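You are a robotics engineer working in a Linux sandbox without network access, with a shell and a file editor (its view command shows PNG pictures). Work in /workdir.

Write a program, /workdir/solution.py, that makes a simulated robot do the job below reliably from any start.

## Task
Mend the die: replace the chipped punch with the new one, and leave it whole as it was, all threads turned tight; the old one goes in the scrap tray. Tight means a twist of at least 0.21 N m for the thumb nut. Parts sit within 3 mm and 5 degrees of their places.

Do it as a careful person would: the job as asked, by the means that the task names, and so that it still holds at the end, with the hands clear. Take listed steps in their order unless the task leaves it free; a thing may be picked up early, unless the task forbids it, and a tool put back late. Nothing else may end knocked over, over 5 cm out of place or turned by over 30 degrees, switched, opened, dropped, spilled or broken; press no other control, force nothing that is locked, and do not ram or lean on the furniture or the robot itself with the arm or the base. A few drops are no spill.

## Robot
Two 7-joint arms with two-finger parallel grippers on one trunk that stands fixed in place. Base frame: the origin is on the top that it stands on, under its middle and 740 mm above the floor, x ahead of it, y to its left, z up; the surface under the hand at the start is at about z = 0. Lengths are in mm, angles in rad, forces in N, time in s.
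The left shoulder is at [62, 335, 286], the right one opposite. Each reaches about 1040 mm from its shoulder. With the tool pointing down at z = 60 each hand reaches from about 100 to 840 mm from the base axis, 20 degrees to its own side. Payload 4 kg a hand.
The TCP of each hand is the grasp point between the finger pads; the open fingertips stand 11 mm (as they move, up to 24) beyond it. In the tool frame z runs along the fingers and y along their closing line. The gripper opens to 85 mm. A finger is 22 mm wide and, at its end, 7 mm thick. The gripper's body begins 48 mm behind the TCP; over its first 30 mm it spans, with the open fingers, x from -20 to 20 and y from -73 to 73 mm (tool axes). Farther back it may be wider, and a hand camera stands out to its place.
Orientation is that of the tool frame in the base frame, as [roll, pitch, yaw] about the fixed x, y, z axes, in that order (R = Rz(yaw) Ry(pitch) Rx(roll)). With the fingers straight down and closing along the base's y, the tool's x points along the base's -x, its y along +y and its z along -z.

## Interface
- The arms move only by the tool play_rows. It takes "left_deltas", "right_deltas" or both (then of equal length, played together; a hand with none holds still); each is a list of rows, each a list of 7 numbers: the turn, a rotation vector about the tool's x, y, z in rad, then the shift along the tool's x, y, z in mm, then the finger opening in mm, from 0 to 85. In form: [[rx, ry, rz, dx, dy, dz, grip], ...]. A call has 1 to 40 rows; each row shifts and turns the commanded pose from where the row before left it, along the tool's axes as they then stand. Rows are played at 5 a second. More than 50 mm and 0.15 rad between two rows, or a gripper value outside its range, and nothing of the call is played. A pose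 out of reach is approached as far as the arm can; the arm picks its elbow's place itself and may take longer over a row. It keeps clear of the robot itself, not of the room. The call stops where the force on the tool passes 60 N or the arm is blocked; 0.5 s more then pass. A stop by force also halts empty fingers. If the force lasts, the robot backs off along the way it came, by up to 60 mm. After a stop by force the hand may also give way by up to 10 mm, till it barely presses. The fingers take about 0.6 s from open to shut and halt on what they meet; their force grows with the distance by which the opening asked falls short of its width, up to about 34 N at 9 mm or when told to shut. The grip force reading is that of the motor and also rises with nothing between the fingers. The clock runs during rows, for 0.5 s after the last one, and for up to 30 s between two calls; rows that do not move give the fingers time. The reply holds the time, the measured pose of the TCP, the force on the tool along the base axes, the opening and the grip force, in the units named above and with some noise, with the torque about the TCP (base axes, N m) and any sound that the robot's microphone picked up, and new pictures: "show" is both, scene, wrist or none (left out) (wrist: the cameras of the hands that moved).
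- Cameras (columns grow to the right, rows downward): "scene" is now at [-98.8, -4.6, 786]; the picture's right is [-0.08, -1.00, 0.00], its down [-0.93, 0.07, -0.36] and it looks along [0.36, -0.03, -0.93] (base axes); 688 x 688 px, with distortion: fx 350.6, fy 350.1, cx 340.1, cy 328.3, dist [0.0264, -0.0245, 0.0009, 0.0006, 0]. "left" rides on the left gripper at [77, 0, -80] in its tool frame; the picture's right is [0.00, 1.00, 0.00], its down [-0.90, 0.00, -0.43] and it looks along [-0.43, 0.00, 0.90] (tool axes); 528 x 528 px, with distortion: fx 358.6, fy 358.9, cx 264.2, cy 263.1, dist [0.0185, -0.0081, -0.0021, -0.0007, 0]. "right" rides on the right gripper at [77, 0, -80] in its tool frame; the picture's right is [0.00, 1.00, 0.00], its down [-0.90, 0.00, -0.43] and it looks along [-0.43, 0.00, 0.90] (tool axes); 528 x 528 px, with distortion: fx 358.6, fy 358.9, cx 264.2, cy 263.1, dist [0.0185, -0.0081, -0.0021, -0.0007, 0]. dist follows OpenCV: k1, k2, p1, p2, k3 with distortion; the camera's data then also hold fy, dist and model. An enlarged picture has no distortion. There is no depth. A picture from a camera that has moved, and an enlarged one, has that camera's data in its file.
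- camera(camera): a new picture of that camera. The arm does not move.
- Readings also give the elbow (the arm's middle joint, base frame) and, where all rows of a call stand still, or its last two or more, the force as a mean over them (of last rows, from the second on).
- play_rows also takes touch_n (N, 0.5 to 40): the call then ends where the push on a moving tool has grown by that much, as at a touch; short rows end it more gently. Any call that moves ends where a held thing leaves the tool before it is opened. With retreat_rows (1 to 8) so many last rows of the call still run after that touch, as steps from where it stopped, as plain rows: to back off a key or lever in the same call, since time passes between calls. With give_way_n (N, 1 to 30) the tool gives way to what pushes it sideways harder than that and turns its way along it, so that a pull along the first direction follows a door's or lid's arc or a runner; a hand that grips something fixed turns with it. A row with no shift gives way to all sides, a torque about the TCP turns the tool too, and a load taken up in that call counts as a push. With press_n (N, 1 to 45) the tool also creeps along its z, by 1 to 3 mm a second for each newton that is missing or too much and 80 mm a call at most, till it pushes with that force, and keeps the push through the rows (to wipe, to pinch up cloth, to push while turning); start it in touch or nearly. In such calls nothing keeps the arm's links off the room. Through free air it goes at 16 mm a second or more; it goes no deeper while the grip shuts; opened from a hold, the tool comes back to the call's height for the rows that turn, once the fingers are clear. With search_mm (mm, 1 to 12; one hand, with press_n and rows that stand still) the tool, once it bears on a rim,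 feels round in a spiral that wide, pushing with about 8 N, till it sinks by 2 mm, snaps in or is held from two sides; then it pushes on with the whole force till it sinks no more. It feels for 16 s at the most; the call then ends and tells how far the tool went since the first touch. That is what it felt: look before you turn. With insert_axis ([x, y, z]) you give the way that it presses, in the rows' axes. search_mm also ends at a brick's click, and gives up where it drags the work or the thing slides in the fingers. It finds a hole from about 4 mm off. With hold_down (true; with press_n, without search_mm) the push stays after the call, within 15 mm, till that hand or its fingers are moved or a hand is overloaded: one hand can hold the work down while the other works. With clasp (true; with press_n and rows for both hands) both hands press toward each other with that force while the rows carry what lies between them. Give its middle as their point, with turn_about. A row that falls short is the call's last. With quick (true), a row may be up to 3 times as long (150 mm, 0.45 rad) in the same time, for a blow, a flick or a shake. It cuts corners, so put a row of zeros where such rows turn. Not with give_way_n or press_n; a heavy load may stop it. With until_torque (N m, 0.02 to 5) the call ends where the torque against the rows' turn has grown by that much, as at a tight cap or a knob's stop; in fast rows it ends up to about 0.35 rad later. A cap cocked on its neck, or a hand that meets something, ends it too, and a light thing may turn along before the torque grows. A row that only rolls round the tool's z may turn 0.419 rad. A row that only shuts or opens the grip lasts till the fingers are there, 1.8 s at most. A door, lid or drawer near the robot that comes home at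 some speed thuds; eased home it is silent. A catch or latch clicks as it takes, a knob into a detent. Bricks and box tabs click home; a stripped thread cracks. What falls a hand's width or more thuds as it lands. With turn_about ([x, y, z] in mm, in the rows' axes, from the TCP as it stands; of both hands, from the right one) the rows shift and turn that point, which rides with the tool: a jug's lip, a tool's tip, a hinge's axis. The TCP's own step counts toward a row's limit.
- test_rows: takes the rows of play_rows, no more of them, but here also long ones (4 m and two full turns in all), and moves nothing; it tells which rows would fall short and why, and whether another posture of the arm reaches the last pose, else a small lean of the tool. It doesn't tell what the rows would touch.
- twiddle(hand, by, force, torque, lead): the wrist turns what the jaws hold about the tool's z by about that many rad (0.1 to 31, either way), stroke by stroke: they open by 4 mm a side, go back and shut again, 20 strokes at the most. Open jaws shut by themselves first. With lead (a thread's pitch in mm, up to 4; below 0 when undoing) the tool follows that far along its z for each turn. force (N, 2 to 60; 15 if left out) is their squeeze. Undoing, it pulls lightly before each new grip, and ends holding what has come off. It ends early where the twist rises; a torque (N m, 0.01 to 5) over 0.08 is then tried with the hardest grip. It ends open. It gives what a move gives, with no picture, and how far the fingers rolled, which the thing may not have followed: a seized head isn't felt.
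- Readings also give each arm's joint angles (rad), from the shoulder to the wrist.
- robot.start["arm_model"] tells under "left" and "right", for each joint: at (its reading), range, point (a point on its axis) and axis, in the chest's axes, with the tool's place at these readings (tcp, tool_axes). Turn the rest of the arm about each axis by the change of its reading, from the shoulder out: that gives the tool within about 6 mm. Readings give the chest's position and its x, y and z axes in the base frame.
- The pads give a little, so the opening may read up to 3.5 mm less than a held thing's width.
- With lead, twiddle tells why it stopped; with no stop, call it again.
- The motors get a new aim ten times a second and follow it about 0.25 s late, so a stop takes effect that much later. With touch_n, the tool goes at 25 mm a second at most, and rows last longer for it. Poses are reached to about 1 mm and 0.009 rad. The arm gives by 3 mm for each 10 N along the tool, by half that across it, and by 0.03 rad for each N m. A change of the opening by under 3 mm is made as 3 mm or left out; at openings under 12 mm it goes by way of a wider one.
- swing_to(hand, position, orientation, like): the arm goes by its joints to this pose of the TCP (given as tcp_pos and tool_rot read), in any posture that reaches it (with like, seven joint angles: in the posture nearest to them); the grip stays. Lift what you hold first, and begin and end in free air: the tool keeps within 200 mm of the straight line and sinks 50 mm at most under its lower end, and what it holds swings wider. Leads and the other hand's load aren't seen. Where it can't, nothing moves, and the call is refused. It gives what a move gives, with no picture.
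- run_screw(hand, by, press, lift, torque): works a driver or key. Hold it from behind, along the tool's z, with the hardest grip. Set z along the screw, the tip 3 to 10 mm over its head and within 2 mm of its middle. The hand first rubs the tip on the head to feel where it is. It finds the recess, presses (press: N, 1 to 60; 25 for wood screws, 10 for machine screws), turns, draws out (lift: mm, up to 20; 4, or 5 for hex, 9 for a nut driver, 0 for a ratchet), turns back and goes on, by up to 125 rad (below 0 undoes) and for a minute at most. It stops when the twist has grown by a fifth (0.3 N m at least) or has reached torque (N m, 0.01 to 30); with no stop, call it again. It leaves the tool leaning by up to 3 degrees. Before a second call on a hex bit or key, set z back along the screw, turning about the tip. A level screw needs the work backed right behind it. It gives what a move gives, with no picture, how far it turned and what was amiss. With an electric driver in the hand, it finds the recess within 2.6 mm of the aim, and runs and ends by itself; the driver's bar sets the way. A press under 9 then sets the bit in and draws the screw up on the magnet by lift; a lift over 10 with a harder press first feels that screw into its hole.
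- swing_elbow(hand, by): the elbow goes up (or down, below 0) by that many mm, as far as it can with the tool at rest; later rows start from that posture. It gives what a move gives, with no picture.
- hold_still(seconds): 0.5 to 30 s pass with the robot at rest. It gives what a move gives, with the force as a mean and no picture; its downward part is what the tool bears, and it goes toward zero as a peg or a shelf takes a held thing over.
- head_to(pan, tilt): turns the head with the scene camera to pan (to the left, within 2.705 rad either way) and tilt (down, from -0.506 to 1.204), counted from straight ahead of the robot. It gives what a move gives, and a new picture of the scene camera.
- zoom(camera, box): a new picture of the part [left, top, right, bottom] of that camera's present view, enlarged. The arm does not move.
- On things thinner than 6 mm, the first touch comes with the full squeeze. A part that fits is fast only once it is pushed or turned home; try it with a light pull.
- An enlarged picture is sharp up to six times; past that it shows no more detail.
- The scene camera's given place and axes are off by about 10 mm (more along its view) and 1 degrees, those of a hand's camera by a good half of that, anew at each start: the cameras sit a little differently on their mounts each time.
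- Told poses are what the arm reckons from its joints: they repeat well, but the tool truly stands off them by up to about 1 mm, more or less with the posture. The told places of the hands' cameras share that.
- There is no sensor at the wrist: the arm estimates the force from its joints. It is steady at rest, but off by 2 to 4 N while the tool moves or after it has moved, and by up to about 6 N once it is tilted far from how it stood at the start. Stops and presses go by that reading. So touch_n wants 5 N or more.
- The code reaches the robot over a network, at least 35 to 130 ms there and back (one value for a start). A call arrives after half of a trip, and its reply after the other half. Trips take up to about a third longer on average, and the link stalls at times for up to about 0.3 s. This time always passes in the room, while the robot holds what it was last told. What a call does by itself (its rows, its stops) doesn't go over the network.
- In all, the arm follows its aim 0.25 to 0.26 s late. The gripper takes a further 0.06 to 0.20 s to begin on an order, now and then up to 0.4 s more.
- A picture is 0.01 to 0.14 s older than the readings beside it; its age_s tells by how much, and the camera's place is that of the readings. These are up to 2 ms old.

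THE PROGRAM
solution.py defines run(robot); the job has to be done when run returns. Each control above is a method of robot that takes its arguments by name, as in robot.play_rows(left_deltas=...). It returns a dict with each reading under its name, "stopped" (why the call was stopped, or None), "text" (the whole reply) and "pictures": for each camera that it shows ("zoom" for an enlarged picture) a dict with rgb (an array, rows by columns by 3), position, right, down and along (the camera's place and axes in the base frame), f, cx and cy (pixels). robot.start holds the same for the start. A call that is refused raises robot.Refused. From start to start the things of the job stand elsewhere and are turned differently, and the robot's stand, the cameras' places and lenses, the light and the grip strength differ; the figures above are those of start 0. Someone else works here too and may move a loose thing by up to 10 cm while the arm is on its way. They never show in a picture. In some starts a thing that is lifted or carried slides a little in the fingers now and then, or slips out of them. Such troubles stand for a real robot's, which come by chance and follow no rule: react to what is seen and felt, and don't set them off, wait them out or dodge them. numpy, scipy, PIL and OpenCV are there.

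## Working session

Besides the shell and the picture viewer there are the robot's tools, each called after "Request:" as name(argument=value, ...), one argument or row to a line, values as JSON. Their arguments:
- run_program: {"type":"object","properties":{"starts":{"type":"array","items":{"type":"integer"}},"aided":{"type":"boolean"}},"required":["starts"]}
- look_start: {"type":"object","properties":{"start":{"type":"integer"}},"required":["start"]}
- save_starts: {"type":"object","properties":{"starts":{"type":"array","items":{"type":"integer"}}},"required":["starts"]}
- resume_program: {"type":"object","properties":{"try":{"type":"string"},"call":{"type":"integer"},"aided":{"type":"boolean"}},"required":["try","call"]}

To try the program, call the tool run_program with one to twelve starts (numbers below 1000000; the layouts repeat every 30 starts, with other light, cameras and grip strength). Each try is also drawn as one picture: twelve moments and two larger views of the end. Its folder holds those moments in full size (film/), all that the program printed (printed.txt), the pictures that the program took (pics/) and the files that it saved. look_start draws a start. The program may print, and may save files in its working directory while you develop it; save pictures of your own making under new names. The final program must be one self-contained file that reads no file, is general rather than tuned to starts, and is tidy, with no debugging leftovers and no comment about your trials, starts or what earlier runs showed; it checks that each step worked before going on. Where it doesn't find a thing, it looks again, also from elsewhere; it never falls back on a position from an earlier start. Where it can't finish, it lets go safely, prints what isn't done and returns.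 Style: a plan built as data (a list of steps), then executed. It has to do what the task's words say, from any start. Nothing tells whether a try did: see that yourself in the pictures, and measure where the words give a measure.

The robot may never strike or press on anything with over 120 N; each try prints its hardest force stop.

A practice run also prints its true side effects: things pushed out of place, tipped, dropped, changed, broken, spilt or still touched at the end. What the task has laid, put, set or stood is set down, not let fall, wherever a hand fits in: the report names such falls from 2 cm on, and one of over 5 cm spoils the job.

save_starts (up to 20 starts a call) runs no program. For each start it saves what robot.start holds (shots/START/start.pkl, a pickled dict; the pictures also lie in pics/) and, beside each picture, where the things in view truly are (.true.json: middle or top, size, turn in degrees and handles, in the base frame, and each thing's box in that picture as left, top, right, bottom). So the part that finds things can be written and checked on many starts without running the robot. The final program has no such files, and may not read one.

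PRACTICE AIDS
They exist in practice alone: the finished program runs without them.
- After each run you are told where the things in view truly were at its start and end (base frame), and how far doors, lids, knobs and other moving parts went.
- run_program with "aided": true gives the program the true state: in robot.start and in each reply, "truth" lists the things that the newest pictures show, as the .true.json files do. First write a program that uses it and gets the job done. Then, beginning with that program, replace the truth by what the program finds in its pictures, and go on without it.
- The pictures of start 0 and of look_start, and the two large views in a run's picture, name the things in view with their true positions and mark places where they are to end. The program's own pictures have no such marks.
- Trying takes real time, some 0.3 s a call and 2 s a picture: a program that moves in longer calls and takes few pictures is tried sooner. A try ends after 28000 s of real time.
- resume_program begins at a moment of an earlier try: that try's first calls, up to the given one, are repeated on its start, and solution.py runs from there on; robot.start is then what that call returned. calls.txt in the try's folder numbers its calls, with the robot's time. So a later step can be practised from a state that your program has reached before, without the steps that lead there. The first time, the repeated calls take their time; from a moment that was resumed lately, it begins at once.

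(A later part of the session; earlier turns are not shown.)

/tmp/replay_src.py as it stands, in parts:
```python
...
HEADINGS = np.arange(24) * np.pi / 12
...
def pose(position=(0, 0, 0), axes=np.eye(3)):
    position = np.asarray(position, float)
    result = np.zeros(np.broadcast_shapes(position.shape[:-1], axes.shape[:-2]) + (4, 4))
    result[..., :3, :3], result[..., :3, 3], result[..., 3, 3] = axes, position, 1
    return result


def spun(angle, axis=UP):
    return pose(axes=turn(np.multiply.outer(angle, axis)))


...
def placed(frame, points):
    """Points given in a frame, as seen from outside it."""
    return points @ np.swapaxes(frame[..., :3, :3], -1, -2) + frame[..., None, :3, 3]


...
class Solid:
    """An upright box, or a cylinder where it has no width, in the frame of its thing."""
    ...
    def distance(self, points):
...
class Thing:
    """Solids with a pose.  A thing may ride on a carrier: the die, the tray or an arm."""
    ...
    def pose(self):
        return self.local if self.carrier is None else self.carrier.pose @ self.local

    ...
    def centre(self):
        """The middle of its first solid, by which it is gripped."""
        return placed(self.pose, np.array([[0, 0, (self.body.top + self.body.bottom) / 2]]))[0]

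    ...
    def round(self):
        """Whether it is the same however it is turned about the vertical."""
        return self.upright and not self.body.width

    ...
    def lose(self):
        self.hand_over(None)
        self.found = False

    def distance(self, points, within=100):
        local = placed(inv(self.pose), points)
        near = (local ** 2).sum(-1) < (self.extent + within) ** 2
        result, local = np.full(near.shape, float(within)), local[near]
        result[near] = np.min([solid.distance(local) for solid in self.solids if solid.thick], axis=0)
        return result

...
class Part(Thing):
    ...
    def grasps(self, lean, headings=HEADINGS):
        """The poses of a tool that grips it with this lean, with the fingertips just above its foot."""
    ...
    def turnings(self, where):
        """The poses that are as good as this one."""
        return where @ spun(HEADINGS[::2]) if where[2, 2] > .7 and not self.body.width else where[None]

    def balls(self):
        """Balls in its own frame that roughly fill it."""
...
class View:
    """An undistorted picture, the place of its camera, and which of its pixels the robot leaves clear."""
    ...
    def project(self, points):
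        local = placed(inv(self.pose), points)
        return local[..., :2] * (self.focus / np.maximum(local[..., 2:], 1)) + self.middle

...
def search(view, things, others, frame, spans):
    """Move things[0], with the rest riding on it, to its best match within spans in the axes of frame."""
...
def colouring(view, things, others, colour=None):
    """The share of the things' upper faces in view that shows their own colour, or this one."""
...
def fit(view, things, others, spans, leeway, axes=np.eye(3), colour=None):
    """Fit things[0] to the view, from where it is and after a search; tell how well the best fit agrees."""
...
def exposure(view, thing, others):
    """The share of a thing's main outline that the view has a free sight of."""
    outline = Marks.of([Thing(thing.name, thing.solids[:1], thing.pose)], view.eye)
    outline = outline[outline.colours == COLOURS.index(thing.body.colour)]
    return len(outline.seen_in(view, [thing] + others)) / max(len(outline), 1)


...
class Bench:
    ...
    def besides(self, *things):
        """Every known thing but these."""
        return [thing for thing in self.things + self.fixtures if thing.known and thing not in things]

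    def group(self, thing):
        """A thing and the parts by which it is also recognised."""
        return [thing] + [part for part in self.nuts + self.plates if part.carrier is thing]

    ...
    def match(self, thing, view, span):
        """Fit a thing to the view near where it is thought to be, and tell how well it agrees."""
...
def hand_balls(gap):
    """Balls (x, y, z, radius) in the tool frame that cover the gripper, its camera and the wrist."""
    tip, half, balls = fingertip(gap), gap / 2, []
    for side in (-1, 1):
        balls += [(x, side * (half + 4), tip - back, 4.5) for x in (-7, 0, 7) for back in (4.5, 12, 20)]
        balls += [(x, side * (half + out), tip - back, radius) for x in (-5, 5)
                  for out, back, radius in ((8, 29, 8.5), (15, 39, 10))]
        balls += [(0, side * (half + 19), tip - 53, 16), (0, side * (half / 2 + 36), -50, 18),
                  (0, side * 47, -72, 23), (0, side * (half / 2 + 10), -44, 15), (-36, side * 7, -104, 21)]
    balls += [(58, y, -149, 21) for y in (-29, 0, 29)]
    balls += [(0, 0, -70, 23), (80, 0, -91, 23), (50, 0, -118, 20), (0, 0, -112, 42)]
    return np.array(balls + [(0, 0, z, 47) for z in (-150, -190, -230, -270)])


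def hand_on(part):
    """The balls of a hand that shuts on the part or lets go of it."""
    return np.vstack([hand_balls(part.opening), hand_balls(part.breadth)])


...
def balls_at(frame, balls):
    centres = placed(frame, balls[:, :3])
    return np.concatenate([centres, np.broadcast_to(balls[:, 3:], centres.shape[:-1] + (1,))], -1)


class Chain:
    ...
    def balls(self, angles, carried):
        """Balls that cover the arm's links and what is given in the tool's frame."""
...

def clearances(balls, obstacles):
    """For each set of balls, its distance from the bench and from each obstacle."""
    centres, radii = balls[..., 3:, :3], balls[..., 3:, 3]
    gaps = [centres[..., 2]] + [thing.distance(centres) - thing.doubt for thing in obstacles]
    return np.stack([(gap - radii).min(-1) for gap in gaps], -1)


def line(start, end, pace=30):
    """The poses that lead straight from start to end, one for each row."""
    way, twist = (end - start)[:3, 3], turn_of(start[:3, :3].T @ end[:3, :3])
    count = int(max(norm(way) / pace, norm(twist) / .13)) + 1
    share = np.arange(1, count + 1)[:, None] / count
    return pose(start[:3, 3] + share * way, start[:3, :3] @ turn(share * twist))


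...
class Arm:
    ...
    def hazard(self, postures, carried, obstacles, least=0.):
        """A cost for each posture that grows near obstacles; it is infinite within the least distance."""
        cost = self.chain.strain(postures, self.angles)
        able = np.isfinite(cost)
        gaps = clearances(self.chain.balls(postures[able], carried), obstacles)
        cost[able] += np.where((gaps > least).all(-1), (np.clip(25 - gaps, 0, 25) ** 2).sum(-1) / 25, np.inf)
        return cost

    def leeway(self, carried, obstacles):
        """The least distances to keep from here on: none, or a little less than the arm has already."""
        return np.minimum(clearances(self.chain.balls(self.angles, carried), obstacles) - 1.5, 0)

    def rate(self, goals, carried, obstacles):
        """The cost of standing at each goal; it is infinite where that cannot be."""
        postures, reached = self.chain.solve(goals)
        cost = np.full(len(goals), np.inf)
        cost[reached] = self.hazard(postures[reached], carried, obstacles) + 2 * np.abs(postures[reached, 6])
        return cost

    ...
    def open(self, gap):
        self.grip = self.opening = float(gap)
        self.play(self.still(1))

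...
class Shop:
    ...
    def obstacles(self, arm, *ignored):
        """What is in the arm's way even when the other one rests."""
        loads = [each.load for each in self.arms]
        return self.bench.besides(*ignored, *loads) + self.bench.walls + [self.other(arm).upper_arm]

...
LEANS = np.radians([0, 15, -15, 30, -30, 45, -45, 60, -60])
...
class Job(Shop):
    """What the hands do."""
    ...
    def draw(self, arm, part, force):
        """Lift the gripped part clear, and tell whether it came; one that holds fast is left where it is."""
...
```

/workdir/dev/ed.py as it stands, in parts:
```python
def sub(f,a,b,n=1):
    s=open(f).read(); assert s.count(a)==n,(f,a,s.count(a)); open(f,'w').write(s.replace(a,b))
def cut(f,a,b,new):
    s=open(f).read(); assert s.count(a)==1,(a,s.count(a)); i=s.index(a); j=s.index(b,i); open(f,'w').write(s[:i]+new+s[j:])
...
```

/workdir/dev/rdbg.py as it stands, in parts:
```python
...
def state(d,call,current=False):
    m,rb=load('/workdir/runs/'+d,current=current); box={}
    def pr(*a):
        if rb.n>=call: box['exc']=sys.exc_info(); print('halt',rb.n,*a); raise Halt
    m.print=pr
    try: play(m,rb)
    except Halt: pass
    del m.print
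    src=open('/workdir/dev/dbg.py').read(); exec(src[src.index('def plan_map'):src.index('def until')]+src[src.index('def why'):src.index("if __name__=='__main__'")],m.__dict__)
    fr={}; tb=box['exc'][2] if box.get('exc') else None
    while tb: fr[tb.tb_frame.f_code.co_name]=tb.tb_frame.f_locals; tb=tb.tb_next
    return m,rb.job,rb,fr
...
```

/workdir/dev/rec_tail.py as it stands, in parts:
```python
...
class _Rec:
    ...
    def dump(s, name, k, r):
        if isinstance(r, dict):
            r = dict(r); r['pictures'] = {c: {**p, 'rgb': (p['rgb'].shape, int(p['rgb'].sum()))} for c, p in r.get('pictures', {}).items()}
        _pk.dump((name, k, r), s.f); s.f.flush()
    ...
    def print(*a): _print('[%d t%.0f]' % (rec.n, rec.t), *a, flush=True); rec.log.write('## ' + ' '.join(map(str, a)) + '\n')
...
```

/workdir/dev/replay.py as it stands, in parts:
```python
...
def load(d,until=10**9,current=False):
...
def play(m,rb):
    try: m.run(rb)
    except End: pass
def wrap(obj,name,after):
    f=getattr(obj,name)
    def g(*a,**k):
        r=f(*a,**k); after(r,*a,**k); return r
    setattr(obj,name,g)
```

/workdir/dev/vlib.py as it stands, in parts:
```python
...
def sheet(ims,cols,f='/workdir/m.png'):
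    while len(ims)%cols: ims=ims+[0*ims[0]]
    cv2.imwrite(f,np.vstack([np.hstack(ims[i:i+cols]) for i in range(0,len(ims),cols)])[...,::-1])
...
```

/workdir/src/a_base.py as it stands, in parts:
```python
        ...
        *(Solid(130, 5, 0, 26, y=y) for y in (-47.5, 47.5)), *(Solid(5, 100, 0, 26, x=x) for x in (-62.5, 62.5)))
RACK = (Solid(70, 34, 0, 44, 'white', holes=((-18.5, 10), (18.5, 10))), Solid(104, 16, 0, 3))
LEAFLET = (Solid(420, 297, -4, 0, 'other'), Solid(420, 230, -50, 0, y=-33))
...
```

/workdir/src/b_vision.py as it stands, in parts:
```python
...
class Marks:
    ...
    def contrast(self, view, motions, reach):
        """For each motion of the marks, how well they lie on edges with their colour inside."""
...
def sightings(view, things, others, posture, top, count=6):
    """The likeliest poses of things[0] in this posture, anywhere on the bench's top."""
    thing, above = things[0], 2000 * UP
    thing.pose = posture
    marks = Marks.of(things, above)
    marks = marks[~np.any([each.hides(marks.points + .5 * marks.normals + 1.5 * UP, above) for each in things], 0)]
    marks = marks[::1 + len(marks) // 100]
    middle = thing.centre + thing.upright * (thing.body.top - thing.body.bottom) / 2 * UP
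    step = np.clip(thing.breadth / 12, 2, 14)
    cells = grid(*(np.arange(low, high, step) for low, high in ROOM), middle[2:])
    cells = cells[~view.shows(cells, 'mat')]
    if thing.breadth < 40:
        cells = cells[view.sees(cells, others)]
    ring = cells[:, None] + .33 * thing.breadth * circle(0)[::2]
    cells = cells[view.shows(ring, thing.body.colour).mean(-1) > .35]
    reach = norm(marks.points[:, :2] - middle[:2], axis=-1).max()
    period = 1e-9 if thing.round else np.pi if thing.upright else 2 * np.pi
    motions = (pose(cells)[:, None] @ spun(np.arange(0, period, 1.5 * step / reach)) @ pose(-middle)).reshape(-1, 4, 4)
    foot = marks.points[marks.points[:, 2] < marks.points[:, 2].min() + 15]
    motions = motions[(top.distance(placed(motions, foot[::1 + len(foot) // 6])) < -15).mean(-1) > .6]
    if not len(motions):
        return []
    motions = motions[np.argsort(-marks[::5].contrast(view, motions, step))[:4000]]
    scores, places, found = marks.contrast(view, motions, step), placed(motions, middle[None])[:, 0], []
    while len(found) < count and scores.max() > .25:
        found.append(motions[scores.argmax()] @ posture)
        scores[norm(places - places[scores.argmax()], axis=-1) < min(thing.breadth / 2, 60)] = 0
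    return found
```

View /workdir/m.png

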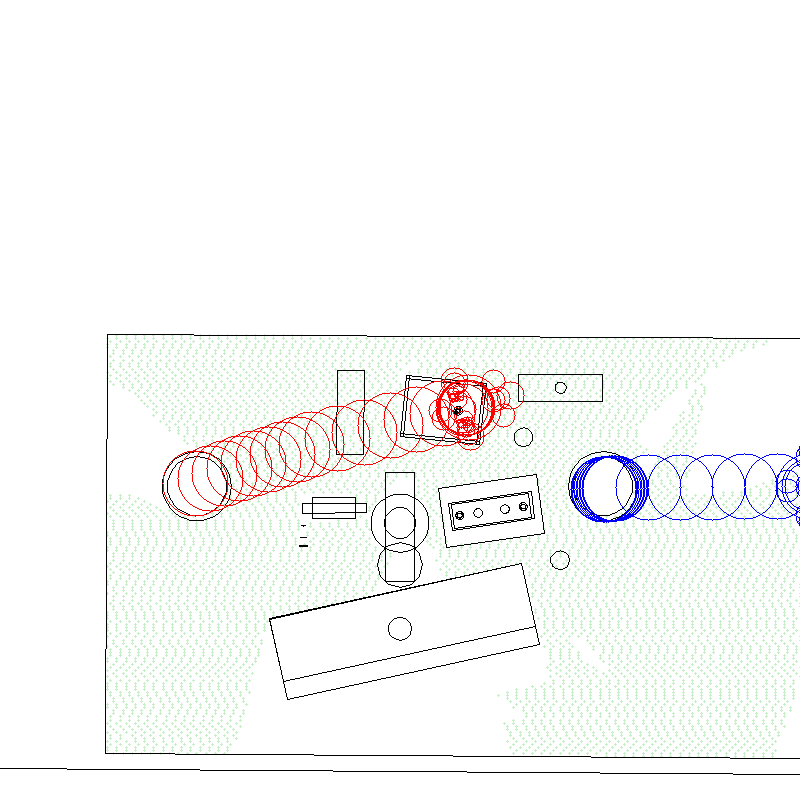

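```bash
cd /workdir; export OMP_NUM_THREADS=1 OPENBLAS_NUM_THREADS=1; cat > /tmp/t74.py <<'E'
exec(open('/workdir/dev/replay.py').read())
m,rb=load('/workdir/runs/017_start74',until=56); m.print=lambda *a:None; ims=[]
def b(r,bench,t,v,*a):
    if t is bench.rack:
        o=bench.besides(t); print(rb.n,'match %.2f'%r,t.pose[:3,3],'col %.2f'%m.colouring(v,[t],o),'expo %.2f'%m.exposure(v,t,o),[(x['centre'],x['yaw']) for x in rb.truth if 'rack' in x['name']])
def c(r,bench,v):
    t=bench.rack; print(rb.n,'refresh',t.doubt,'expo %.2f'%m.exposure(v,t,bench.besides(t)))
    if rb.n>34: ims.append(cv2.resize(m.draw(v,[t],bench.besides(t)),(528,528)))
wrap(m.Bench,'match',b); wrap(m.Bench,'refresh',c)
def d(r,job,v):
    if rb.n>30: ims.append(cv2.resize(m.draw(v,[job.bench.rack],job.bench.besides(job.bench.rack),3)[700:1228,650:1178],(528,528)))
wrap(m.Shop,'overlook',d)
play(m,rb); m.sheet(ims,len(ims))
E
python3 /tmp/t74.py | cut -c1-150
```

```text
2 match 1.00 [ 24.31 106.64  -0.  ] col 1.00 expo 1.00 []
2 match 0.49 [-259.94 -291.92    0.  ] col 0.64 expo 0.82 []
2 match 0.43 [22.42 67.55  0.  ] col 0.67 expo 0.90 []
2 match 0.51 [-242.64 -308.12    0.  ] col 0.71 expo 0.51 []
2 match 0.43 [ -96.48 -122.86   -0.  ] col 0.56 expo 0.79 []
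2 match 0.43 [-262.91 -275.25    0.  ] col 0.62 expo 0.81 []
10 match 1.00 [ 24.27 106.67  -0.  ] col 1.00 expo 1.00 []
10 match 0.52 [-258.65 -295.71    0.  ] col 0.71 expo 0.82 []
10 match 0.46 [22.4  67.45 -0.  ] col 0.67 expo 0.90 []
10 match 0.51 [-242.66 -308.15    0.  ] col 0.71 expo 0.51 []
10 match 0.36 [ -96.29 -123.7    -0.  ] col 0.50 expo 0.79 []
10 match 0.47 [-262.65 -275.82   -0.  ] col 0.61 expo 0.81 []
26 refresh 25 expo 0.00
26 refresh 25 expo 0.00
26 refresh 25 expo 0.39
26 refresh 25 expo 0.00
34 match 0.52 [ 21.54 112.29   0.  ] col 1.00 expo 1.00 []
34 match 0.38 [-262.26 -285.45   -0.  ] col 0.68 expo 0.80 []
34 match 0.42 [19.55 73.38  0.  ] col 0.68 expo 0.91 []
34 match 0.31 [ -99.19 -117.      0.  ] col 0.58 expo 0.79 []
34 match 0.35 [-265.45 -269.64    0.  ] col 0.63 expo 0.80 []
34 match 0.32 [-243.2  -299.86   -0.  ] col 0.73 expo 0.47 []
55 match 0.41 [ 14.5  108.81  -0.  ] col 1.00 expo 1.00 []
55 match 0.43 [ 14.54 108.74  -0.  ] col 1.00 expo 1.00 []
55 match 0.31 [10.91 71.86 -0.  ] col 0.67 expo 0.91 []
55 match 0.22 [ -3.52 130.42  -0.  ] col 0.46 expo 1.00 []
55 match 0.16 [14.1 89.2 -0. ] col 0.79 expo 1.00 []
55 match 0.13 [ 14.03 146.71  -0.  ] col 0.50 expo 1.00 []
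55 match 0.17 [-3.46 91.62 -0.  ] col 0.50 expo 1.00 []
55 refresh 25 expo 1.00
```

View /workdir/m.png

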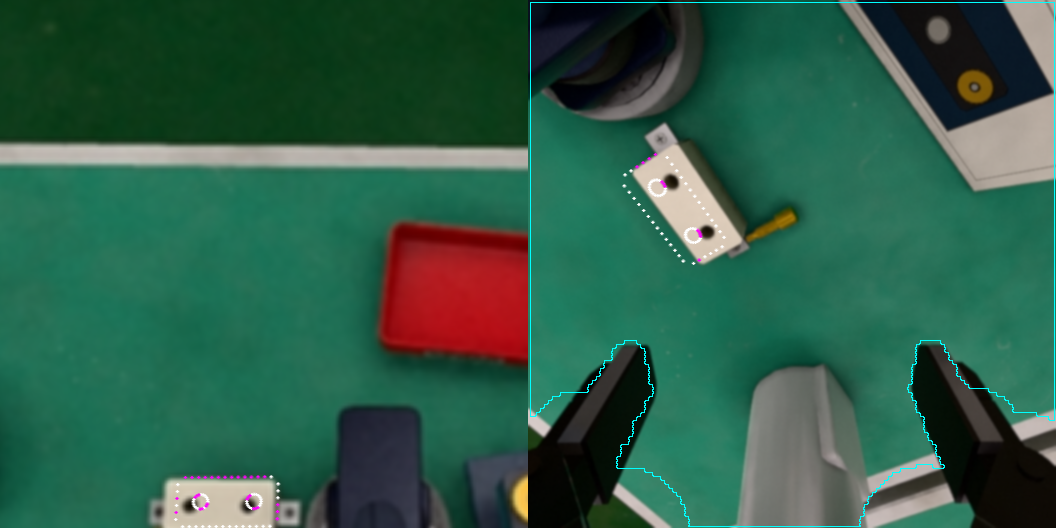

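```bash
cd /workdir; export OMP_NUM_THREADS=1 OPENBLAS_NUM_THREADS=1; cat > /tmp/track.py <<'E'
exec(open('/workdir/dev/replay.py').read())
ims=[]; keep=[]
for d in sys.argv[1:]:
    m,rb=load('/workdir/runs/'+d,until=58); m.print=lambda *a:None; got=[]
    def c(r,bench,v):
        t=bench.rack; o=bench.besides(t)
        if t.known and m.exposure(v,t,o)>.8:
            before=t.local; s=bench.match(t,v,20); got.append((rb.n,s))
            keep.append(dict(d=d,view=v.__dict__,pose=t.pose))
            if len(got)==1:
                im=m.draw(v,[t],o,3); x,y=(3*v.project(t.centre[None]+20*m.UP)[0]).astype(int); x,y=np.clip([x,y],190,528*3-190); ims.append(im[y-190:y+190,x-190:x+190])
            t.local=before
    wrap(m.Bench,'refresh',c); play(m,rb); print(d,np.round(got,2).tolist())
m.sheet(ims,4); pickle.dump(keep,open('/tmp/rack.pkl','wb'))
E
python3 /tmp/track.py 017_start{74,41,45,47,50,54,57,58,59,40}
```

```text
017_start74 [[55.0, 0.45]]
017_start41 [[27.0, 0.18], [53.0, 0.82]]
017_start45 []
017_start47 [[24.0, 0.97], [47.0, 0.49]]
017_start50 [[23.0, 0.83]]
017_start54 [[25.0, 0.83]]
017_start57 [[24.0, 1.0], [47.0, 0.59]]
017_start58 [[24.0, 0.48], [24.0, 0.79], [47.0, 0.58]]
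017_start59 [[24.0, 1.0], [47.0, 0.92]]
017_start40 [[26.0, 0.82], [48.0, 0.39]]
```

View /workdir/m.png

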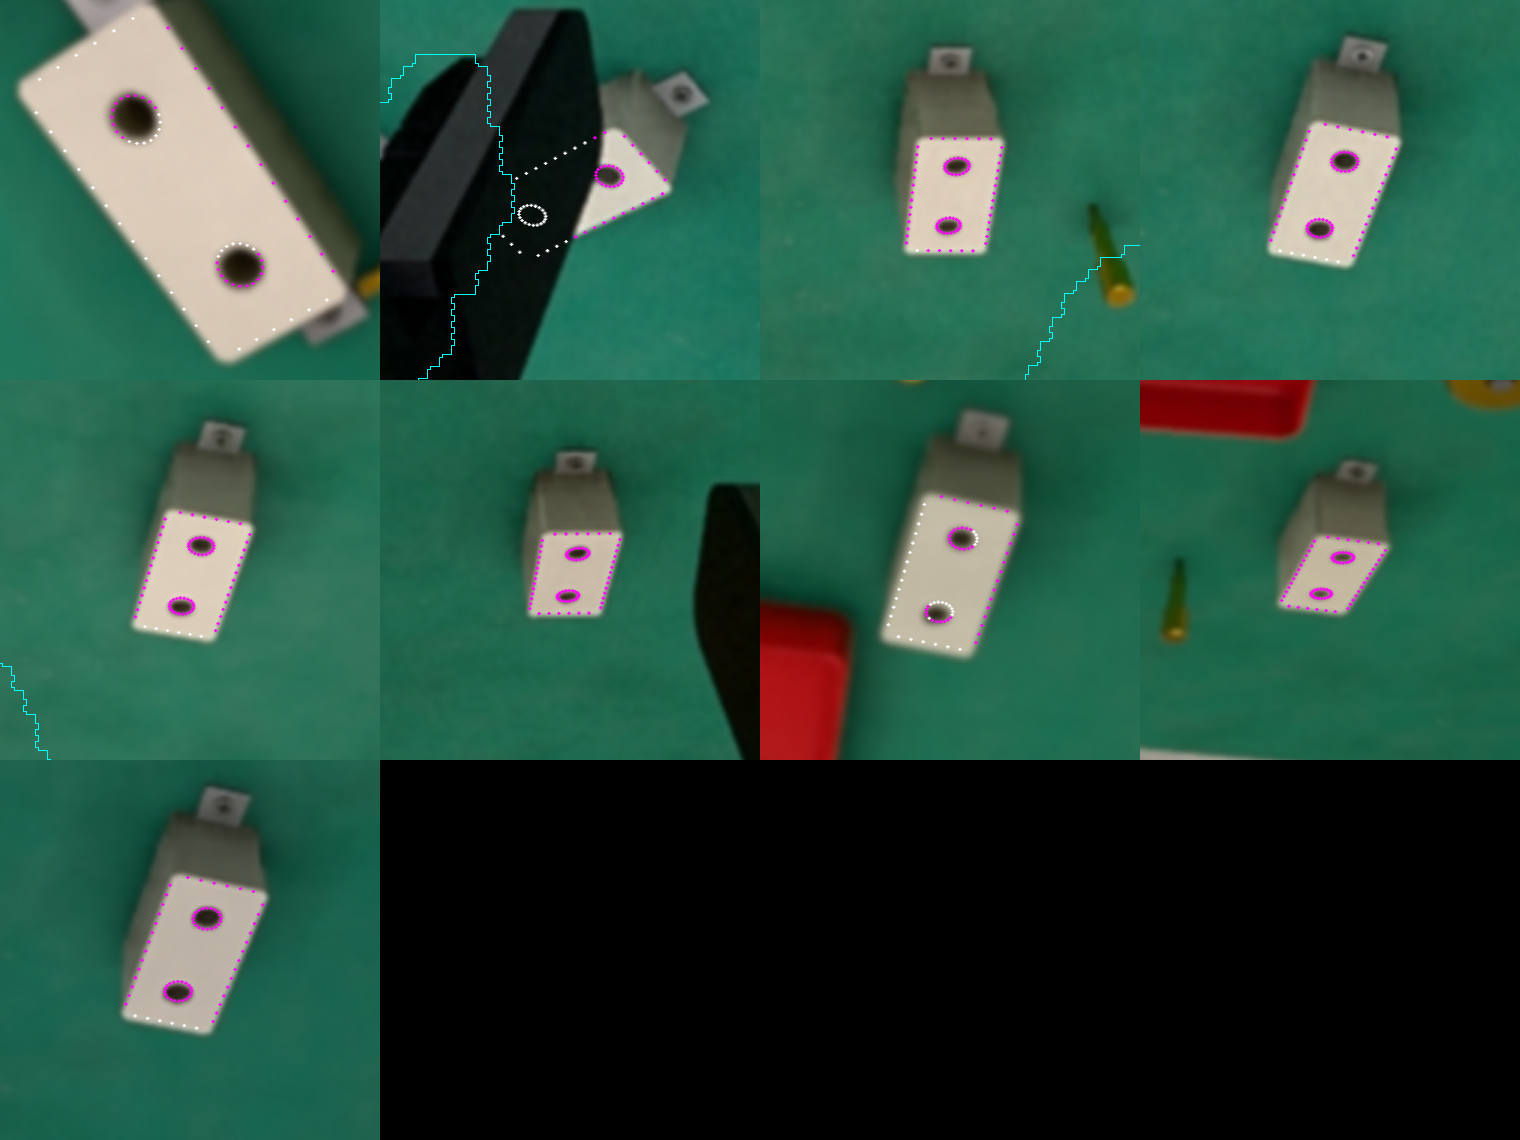

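```bash
cd /workdir; export OMP_NUM_THREADS=1 OPENBLAS_NUM_THREADS=1; cat > /tmp/track2.py <<'E'
exec(open('/workdir/dev/replay.py').read())
m,rb=load('/workdir/runs/017_start74',current=True)
K=pickle.load(open('/tmp/rack.pkl','rb'))
def V(d): v=m.View.__new__(m.View); v.__dict__.update(d); return v
for L,W,H,hx in [(70,34,44,18.5),(72,36,44,18),(70,34,48,18),(70,34,50,18),(70,34,52,18),(70,34,54,18),(72,34,48,18),(72,36,48,18),(68,32,54,17),(68,34,52,17),(72,36,46,18),(70,36,48,18),(70,35,50,17.5)]:
    sc=[];P={}
    for k in K:
        t=m.Thing('rack',(m.Solid(L,W,0,H,'white',holes=((-hx,10),(hx,10))),),k['pose'].copy())
        sc.append(m.fit(V(k['view']),[t],[],[12,12,0,0,0,.05],[3,3,0,0,0,.05])); P.setdefault(k['d'],[]).append(t.pose[:2,3])
    print(L,W,H,hx,'%.2f'%np.mean(sc),np.round(sc,1),np.round([np.ptp(p,axis=0).max() for p in P.values() if len(p)>1],1))
E
python3 /tmp/track2.py
```

```text
70 34 44 18.5 0.70 [0.4 0.2 0.8 1.  0.5 0.8 0.8 1.  0.6 0.5 0.8 0.6 1.  0.9 0.8 0.5] [ 5.6 19.5 15.7  6.1 25.1 12. ]
72 36 44 18 0.72 [0.5 0.2 0.9 1.  0.6 0.9 0.9 1.  0.6 0.5 0.7 0.6 0.9 0.7 0.9 0.6] [ 6.4 19.3 15.5  6.3 25.6 11. ]
70 34 48 18 0.74 [0.6 0.2 1.  1.  0.6 0.9 0.8 1.  0.6 0.5 0.8 0.6 0.9 0.9 0.9 0.6] [ 7.9 25.3 22.5  7.8 33.5 15.3]
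70 34 50 18 0.79 [0.8 0.2 1.  1.  0.7 1.  1.  1.  0.6 0.7 0.8 0.6 0.9 0.9 0.9 0.6] [ 9.2 28.  25.7  8.5 38.  18.5]
70 34 52 18 0.83 [0.9 0.2 1.  1.  0.9 1.  1.  1.  0.7 0.6 0.9 0.8 0.9 0.6 1.  0.8] [10.4 30.9 28.8 10.3 42.7 20.8]
70 34 54 18 0.87 [0.9 0.2 1.  1.  1.  1.  1.  1.  1.  0.8 0.9 1.  0.9 0.4 1.  0.9] [11.6 33.8 31.9 11.2 47.1 23.3]
72 34 48 18 0.79 [0.7 0.1 0.9 1.  0.7 0.9 0.8 1.  0.9 0.8 0.8 0.8 0.9 0.7 0.9 0.8] [ 7.8 24.5 21.8  8.  33.3 16.2]
72 36 48 18 0.79 [0.8 0.1 0.9 1.  0.8 0.8 0.8 1.  0.8 0.8 0.8 0.8 1.  0.6 0.9 0.8] [ 8.5 24.6 21.9  8.4 32.7 16.3]
68 32 54 17 0.58 [0.5 0.2 0.6 0.7 0.6 0.6 0.6 0.8 0.6 0.5 0.6 0.5 0.9 0.6 0.6 0.5] [10.6 32.8 30.3 11.6 45.8 25. ]
68 34 52 17 0.59 [0.5 0.2 0.6 0.7 0.5 0.6 0.5 0.9 0.5 0.4 0.6 0.6 0.9 0.7 0.5 0.6] [10.3 30.  30.   9.7 42.6 20.6]
72 36 46 18 0.76 [0.7 0.1 0.8 1.  0.8 0.9 0.8 1.  0.6 0.7 0.7 0.8 1.  0.8 0.9 0.6] [ 7.4 22.  18.5  7.3 29.  13.5]
70 36 48 18 0.73 [0.5 0.1 0.9 1.  0.6 0.9 1.  1.  0.6 0.6 0.8 0.5 1.  0.6 0.9 0.7] [ 8.7 25.5 22.7  7.5 33.2 15.3]
70 35 50 17.5 0.70 [0.6 0.2 0.8 1.  0.6 0.7 0.9 1.  0.6 0.5 0.7 0.6 0.9 0.8 0.6 0.6] [ 9.6 27.1 25.8  9.4 38.1 18.1]
```

```bash
cd /workdir; export OMP_NUM_THREADS=1 OPENBLAS_NUM_THREADS=1; sed -i 's/^for L,W,H,hx in .*/for L,W,H,hx in [(L,W,H,hx) for H in (30,32,34) for L,W,hx in ((76,36,19),(78,38,20),(80,38,20),(80,40,20),(76,38,20),(78,36,20))]:/; s/\[12,12,0/[25,25,0/' /tmp/track2.py; python3 /tmp/track2.py
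```

```text
76 36 30 19 0.71 [0.6 0.2 0.8 1.  0.5 1.  1.  1.  0.6 0.6 0.7 0.6 1.  0.5 0.9 0.5] [2.7 3.3 8.6 1.7 4.1 3.9]
78 38 30 20 0.92 [1.  0.2 1.  1.  1.  1.  1.  1.  1.  1.  1.  1.  1.  0.6 1.  1. ] [1.4 2.5 9.5 2.2 5.9 4.3]
80 38 30 20 0.75 [0.8 0.1 0.8 0.8 0.6 0.8 0.8 1.  0.7 0.8 0.7 0.8 1.  0.9 0.8 0.7] [1.3 2.3 9.4 2.3 5.4 4.3]
80 40 30 20 0.55 [0.6 0.1 0.3 0.5 0.7 0.5 0.5 0.6 0.6 0.5 0.7 0.6 0.7 0.7 0.5 0.7] [1.4 2.3 7.7 1.4 4.4 4.1]
76 38 30 20 0.86 [0.7 0.2 1.  1.  0.9 1.  1.  1.  0.9 1.  0.9 0.8 1.  0.4 1.  0.9] [1.3 2.5 9.3 2.1 5.4 4.4]
78 36 30 20 0.89 [1.  0.2 1.  1.  1.  1.  1.  1.  1.  0.9 0.9 0.8 1.  0.6 1.  1. ] [2.  2.5 9.5 1.9 5.6 4.4]
76 36 32 19 0.73 [0.6 0.2 0.8 1.  0.6 1.  0.9 1.  0.6 0.8 0.7 0.7 1.  0.5 0.9 0.5] [1.3 0.7 5.6 1.  2.  2. ]
78 38 32 20 0.92 [1.  0.2 0.8 1.  0.9 1.  1.  1.  0.9 1.  1.  1.  1.  1.  1.  0.9] [1.5 0.8 5.8 1.3 1.2 1.9]
80 38 32 20 0.71 [0.8 0.1 0.8 0.8 0.6 0.8 0.8 1.  0.6 0.8 0.7 0.8 1.  0.7 0.8 0.5] [1.6 0.8 5.7 1.4 1.3 1.8]
80 40 32 20 0.50 [0.5 0.1 0.3 0.3 0.6 0.4 0.7 0.6 0.5 0.5 0.7 0.5 0.7 0.7 0.4 0.5] [ 1.8 14.2  4.1  1.7  2.2  1.7]
76 38 32 20 0.90 [0.8 0.2 1.  1.  1.  1.  1.  1.  0.9 1.  0.9 1.  1.  0.7 1.  1. ] [1.2 0.7 5.7 1.3 1.4 2. ]
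78 36 32 20 0.93 [1.  0.2 0.8 1.  1.  1.  1.  1.  1.  0.9 1.  1.  1.  1.  1.  1. ] [1.6 0.6 6.1 1.3 1.3 2.1]
76 36 34 19 0.83 [0.8 0.2 0.9 1.  0.9 1.  1.  1.  0.8 0.9 0.9 0.8 1.  0.6 0.9 0.8] [0.3 3.5 2.6 1.3 3.7 0.8]
78 38 34 20 0.83 [1.  0.2 0.8 0.9 0.7 0.8 1.  1.  0.9 0.9 1.  1.  1.  0.7 0.8 0.7] [1.7 4.  2.4 1.4 3.8 0.9]
80 38 34 20 0.71 [0.6 0.1 0.9 0.8 0.6 0.7 0.8 1.  0.6 0.8 0.7 0.8 1.  0.7 0.8 0.6] [1.8 4.1 2.2 1.6 3.6 0.8]
80 40 34 20 0.46 [0.5 0.1 0.3 0.3 0.5 0.3 0.7 0.6 0.5 0.5 0.6 0.5 0.6 0.7 0.3 0.4] [10.6 17.   2.   2.7  4.1  8. ]
76 38 34 20 0.87 [1.  0.2 1.  1.  0.7 0.9 1.  1.  0.9 1.  1.  1.  1.  0.7 0.9 0.7] [1.4 3.7 2.3 1.3 3.5 1. ]
78 36 34 20 0.89 [1.  0.2 0.8 0.9 1.  0.9 1.  1.  1.  0.9 1.  0.9 1.  1.  0.8 1. ] [2.1 3.6 2.6 1.1 3.3 0.6]
```

```bash
cd /workdir; cp -r src old/src_v5; cat dev/ed.py; grep -n "clearances\|hand_balls\|ft_torque\|until_torque" dev/mock.py dev/dbg.py | cut -c1-220; cat > /tmp/e1.py <<'E'
exec(open('/workdir/dev/ed.py').read())
sub(Z,"RACK = (Solid(70, 34, 0, 44, 'white', holes=((-18.5, 10), (18.5, 10))), Solid(104, 16, 0, 3))",
      "RACK = (Solid(77, 37, 0, 33, 'white', holes=((-20, 10.5), (20, 10.5))), Solid(110, 17, 0, 3))")
cut(V,"    motions = (pose(cells)[:, None] @ spun(","    scores, places, found =",'''    turns = spun(np.arange(0, period, 1.5 * step / reach)) @ pose(-middle)
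    foot = marks.points[marks.points[:, 2] < marks.points[:, 2].min() + 15]
    cells = cells[top.distance(cells) < 0]
    motions, scores = np.zeros((0, 4, 4)), np.zeros(0)
    for some in np.array_split(cells, 1 + len(cells) * len(turns) // 20000):
        more = (pose(some)[:, None] @ turns).reshape(-1, 4, 4)
        more = more[(top.distance(placed(more, foot[::1 + len(foot) // 6])) < -15).mean(-1) > .6]
        motions, scores = np.concatenate([motions, more]), np.append(scores, marks[::5].contrast(view, more, step))
        best = np.argsort(-scores)[:4000]
        motions, scores = motions[best], scores[best]
''')
sub(V,"    while len(found) < count and scores.max() > .25:","    while len(found) < count and scores.max(initial=0) > .25:")
E
python3 /tmp/e1.py; sed -n '/^def sightings/,$p' src/b_vision.py | tail -22
```

```text
def sub(f,a,b,n=1):
    s=open(f).read(); assert s.count(a)==n,(f,a,s.count(a)); open(f,'w').write(s.replace(a,b))
def cut(f,a,b,new):
    s=open(f).read(); assert s.count(a)==1,(a,s.count(a)); i=s.index(a); j=s.index(b,i); open(f,'w').write(s[:i]+new+s[j:])
Z,V,B,A,S,J=['/workdir/src/'+x+'.py' for x in('a_base','b_vision','c_bench','d_arm','e_shop','f_job')]
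dev/mock.py:42:            r[h+'_finger_gap']=s.gap[h]; r[h+'_joint angles']=s.q[h].round(3); r[h+'_ft_torque']=[0,0,s.tq[h]+s.rng.normal(0,.01)]; r[h+'_contact_force']=[0,0,0]; r[h+'_grip_force']=0
dev/mock.py:50:        b=s.b; hand=hand_balls(s.gap[h]); p=s.held[h]
dev/mock.py:53:        o='left' if h=='right' else 'right'; O=s.chain[o].balls(s.q[o],hand_balls(s.gap[o]))
dev/mock.py:109:    def play_rows(s,touch_n=None,until_torque=None,**k):
dev/mock.py:134:                        if until_torque and s.tq[h]>until_torque: stopped='torque'
dev/mock.py:233:            for x in np.vstack([s.chain[h].balls(s.q[h],np.zeros((0,4)))*[1,1,1,.85],balls_at(s.true(h),hand_balls(s.gap[h]))*[1,1,1,.95]]):
dev/dbg.py:50:                g=clearances(c.balls(P,car),obs)-least
    cells = cells[~view.shows(cells, 'mat')]
    if thing.breadth < 40:
        cells = cells[view.sees(cells, others)]
    ring = cells[:, None] + .33 * thing.breadth * circle(0)[::2]
    cells = cells[view.shows(ring, thing.body.colour).mean(-1) > .35]
    reach = norm(marks.points[:, :2] - middle[:2], axis=-1).max()
    period = 1e-9 if thing.round else np.pi if thing.upright else 2 * np.pi
    turns = spun(np.arange(0, period, 1.5 * step / reach)) @ pose(-middle)
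    foot = marks.points[marks.points[:, 2] < marks.points[:, 2].min() + 15]
    cells = cells[top.distance(cells) < 0]
    motions, scores = np.zeros((0, 4, 4)), np.zeros(0)
    for some in np.array_split(cells, 1 + len(cells) * len(turns) // 20000):
        more = (pose(some)[:, None] @ turns).reshape(-1, 4, 4)
        more = more[(top.distance(placed(more, foot[::1 + len(foot) // 6])) < -15).mean(-1) > .6]
        motions, scores = np.concatenate([motions, more]), np.append(scores, marks[::5].contrast(view, more, step))
        best = np.argsort(-scores)[:4000]
        motions, scores = motions[best], scores[best]
    scores, places, found = marks.contrast(view, motions, step), placed(motions, middle[None])[:, 0], []
    while len(found) < count and scores.max(initial=0) > .25:
        found.append(motions[scores.argmax()] @ posture)
        scores[norm(places - places[scores.argmax()], axis=-1) < min(thing.breadth / 2, 60)] = 0
    return found
```

```bash
cd /workdir; cat > /tmp/e2.py <<'E'
exec(open('/workdir/dev/ed.py').read())
sub(V,"cells = cells[top.distance(cells) < 0]","cells = cells[top.distance(cells) < thing.extent / 3]")
# fingertip corners, per-ball cost
sub(A,"""        balls += [(x, side * (half + 4), tip - back, 4.5) for x in (-7, 0, 7) for back in (4.5, 12, 20)]
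""","""        balls += [(x, side * (half + out), tip - 1.5, 1.5) for x in (-10, 10) for out in (1, 6)]
        balls += [(x, side * (half + 4), tip - back, 4.5) for x in (-7, 0, 7) for back in (4.5, 12, 20)]
""")
cut(A,"def clearances(","def line(",'''def clearances(balls, obstacles):
    """The distance of each ball, but for those at the shoulder, from the bench and from each obstacle."""
    centres, radii = balls[..., 3:, :3], balls[..., 3:, 3]
    gaps = [centres[..., 2]] + [thing.distance(centres) - thing.doubt for thing in obstacles]
    return np.stack([gap - radii for gap in gaps], -2)


''')
sub(A,"""        cost[able] += np.where((gaps > least).all(-1), (np.clip(25 - gaps, 0, 25) ** 2).sum(-1) / 25, np.inf)
""","""        nearest, crowding = gaps.min(-1), np.clip(5 - gaps, 0, 5).sum((-1, -2)) / 3
        nearness = (np.clip(25 - nearest, 0, 25) ** 2).sum(-1) / 25
        cost[able] += np.where((nearest > least).all(-1), nearness + crowding, np.inf)
""")
sub(A,"carried), obstacles) - 1.5, 0)","carried), obstacles).min(-1) - 1.5, 0)")
sub('/workdir/dev/dbg.py',"obs)-least","obs).min(-1)-least")
sub(Z,"where @ spun(HEADINGS[::2]) if","where @ spun(HEADINGS) if")
E
python3 /tmp/e2.py; export OMP_NUM_THREADS=1 OPENBLAS_NUM_THREADS=1; cat > /tmp/t.py <<'E'
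exec(open('/workdir/dev/replay.py').read())
m,rb=load('/workdir/runs/017_start74',current=True)
job=m.Job(rb); b=job.bench; b.die.local=m.pose((300,-100,0)); b.die.found=True; b.die.doubt=1
for p in b.nuts+b.plates: p.lose()
arm=job.arms[0]; p=b.old_punch
for lean in m.LEANS[:5]:
    H=np.radians([0,7.5,15,22,30,45,60,90])+np.pi/2
    G=p.grasps(lean,H); print(round(np.degrees(lean)),arm.rate(G,m.hand_on(p),job.obstacles(arm,p)), m.clearances(m.balls_at(G,m.hand_on(p)),[b.die])[:,1].min(-1))
for p in [b.plates[0],b.plates[1],b.nuts[0],b.new_punch]:
    p.found=True; p.carrier=None; p.local=m.pose((300,-300,0))
    print(p.name,[m.clearances(m.balls_at(p.grasps(l)[:1],m.hand_on(p)),[]).min().round(1) for l in m.LEANS])
p.local=p.local@m.PUNCH_LYING; print([m.clearances(m.balls_at(p.grasps(l)[:1],m.hand_on(p)),[]).min().round(1) for l in m.LEANS])
E
python3 /tmp/t.py
```

```text
0 [81.94 82.61 84.   93.91   inf   inf   inf   inf] [ 0.6   0.6   0.6   0.6  -0.45 -3.84 -8.21 -8.  ]
15 [47.35 51.28   inf   inf   inf   inf   inf   inf] [ 0.81  0.81 -0.58 -1.73 -2.78 -6.27 -8.42 -7.55]
-15 [82.35   inf   inf   inf   inf   inf   inf   inf] [ 0.81  0.81 -0.58 -1.73 -2.78 -5.62 -8.42 -7.55]
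30 [52.25 61.54   inf   inf   inf   inf   inf   inf] [ 0.9   0.16 -1.53 -2.72 -3.1  -4.75 -5.09 -7.18]
-30 [inf inf inf inf inf inf inf inf] [ 0.9   0.16 -1.53 -2.72 -3.1  -4.75 -5.09 -7.18]
shank plate [np.float64(2.1), np.float64(2.3), np.float64(2.3), np.float64(2.4), np.float64(2.4), np.float64(2.4), np.float64(2.4), np.float64(2.2), np.float64(-24.1)]
backing plate [np.float64(2.1), np.float64(2.3), np.float64(2.3), np.float64(2.4), np.float64(2.4), np.float64(2.4), np.float64(2.4), np.float64(3.6), np.float64(-22.6)]
first nut [np.float64(1.6), np.float64(1.8), np.float64(1.8), np.float64(1.9), np.float64(1.9), np.float64(1.9), np.float64(1.9), np.float64(2.6), np.float64(-22.8)]
new punch [np.float64(31.6), np.float64(31.8), np.float64(31.8), np.float64(31.9), np.float64(31.9), np.float64(31.9), np.float64(31.9), np.float64(32.4), np.float64(7.2)]
[np.float64(1.9), np.float64(2.1), np.float64(2.1), np.float64(2.2), np.float64(2.2), np.float64(2.2), np.float64(2.2), np.float64(2.7), np.float64(-22.5)]
```

```bash
cd /workdir; cat > /tmp/tdraw.py <<'E'
import re,sys,glob,numpy as np,collections
T=collections.defaultdict(list)
for f in sorted(glob.glob('runs/01[67]_*/log.txt')):
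    z=None; step=''; k=0
    for l in open(f):
        if l.startswith('## ') and l[3]!=' ': step=l[3:].strip()
        m=re.search(r'\] [lr] \[(\S+), (\S+), (\S+)\] rot .* F \[(\S+), (\S+), (\S+)\]',l)
        if not m: continue
        zz=float(m.group(3))
        if 'feel<draw' in l:
            key=('unscrew' if 'unscrew' in l else step.split()[-2]+' '+step.split()[-1]+(' off' if 'off' in step or 'scrap' in step else ' on'),k,'stopped' in l); T[key].append((zz-z,float(m.group(6)))); k+=1
        else: k=0
        z=zz
for key in sorted(T):
    a=np.array(T[key]); print(key,len(a),'rise',np.percentile(a[:,0],[0,5,25,50,75,100]).round(1),'F',np.percentile(a[:,1],[0,50,100]).round(1))
    if key[0]=='unscrew' and not key[2]: print('    ',sorted(a[:,0].round(1).tolist())[:14])
E
python3 /tmp/tdraw.py
```

```text
('backing plate off', 0, False) 21 rise [4.1 4.3 4.8 5.2 5.6 7.2] F [-4.7 -3.3 -1.9]
('backing plate off', 1, False) 21 rise [50.3 50.6 51.7 52.1 52.4 53.1] F [-5.1 -2.8 -1.2]
('backing plate on', 0, False) 20 rise [4.2 4.8 5.1 5.2 6.2 7.2] F [-5.1 -2.9 -0.1]
('backing plate on', 1, False) 20 rise [ 8.6  9.6 10.1 10.6 10.8 11.6] F [-5.5 -3.  -1.3]
('new punch on', 0, False) 20 rise [5.1 5.4 5.7 5.9 6.  7. ] F [-3.2 -0.6  0.8]
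('new punch on', 1, False) 20 rise [ 9.2  9.4 10.  10.2 10.4 11.3] F [-4.5 -1.4  1.4]
('on tight on', 0, False) 37 rise [5.1 5.2 5.5 6.1 6.2 6.6] F [-3.9 -1.4  0.6]
('on tight on', 1, False) 37 rise [ 9.6  9.8 10.  10.2 10.4 11. ] F [-3.9 -1.4  0.5]
('scrap tray off', 0, False) 21 rise [4.8 5.1 5.9 6.  6.3 6.6] F [-4.2 -0.6  0.7]
('scrap tray off', 1, False) 21 rise [35.7 35.8 36.  36.2 36.5 37.5] F [-3.7 -1.3  1.1]
('shank plate off', 0, False) 21 rise [2.5 3.7 3.9 4.3 4.7 4.9] F [-7.1 -5.3 -4.3]
('shank plate off', 1, False) 21 rise [34.2 34.4 34.6 34.8 35.2 36.3] F [-7.7 -5.5 -3.6]
('shank plate on', 0, False) 20 rise [3.7 3.7 4.  4.2 4.5 6.4] F [-7.5 -4.9 -3.3]
('shank plate on', 1, False) 20 rise [ 9.8 10.6 11.2 11.8 12.1 12.6] F [-8.1 -5.8 -2.6]
('unscrew', 0, False) 45 rise [0.  4.1 4.5 4.9 5.5 6.1] F [-7.4 -1.9  0.1]
     [0.0, 0.0, 4.1, 4.1, 4.1, 4.2, 4.4, 4.4, 4.4, 4.5, 4.5, 4.5, 4.5, 4.6]
('unscrew', 0, True) 156 rise [-0.1  0.   0.   0.   0.   0.2] F [-4.2  0.   3. ]
('unscrew', 1, False) 44 rise [ 0.1 13.5 14.2 14.7 14.9 16.2] F [-18.7  -1.1   1.1]
     [0.1, 13.4, 13.5, 13.8, 14.0, 14.0, 14.1, 14.2, 14.2, 14.2, 14.2, 14.2, 14.3, 14.3]
('unscrew', 1, True) 1 rise [0.3 0.3 0.3 0.3 0.3 0.3] F [-0.9 -0.9 -0.9]
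```

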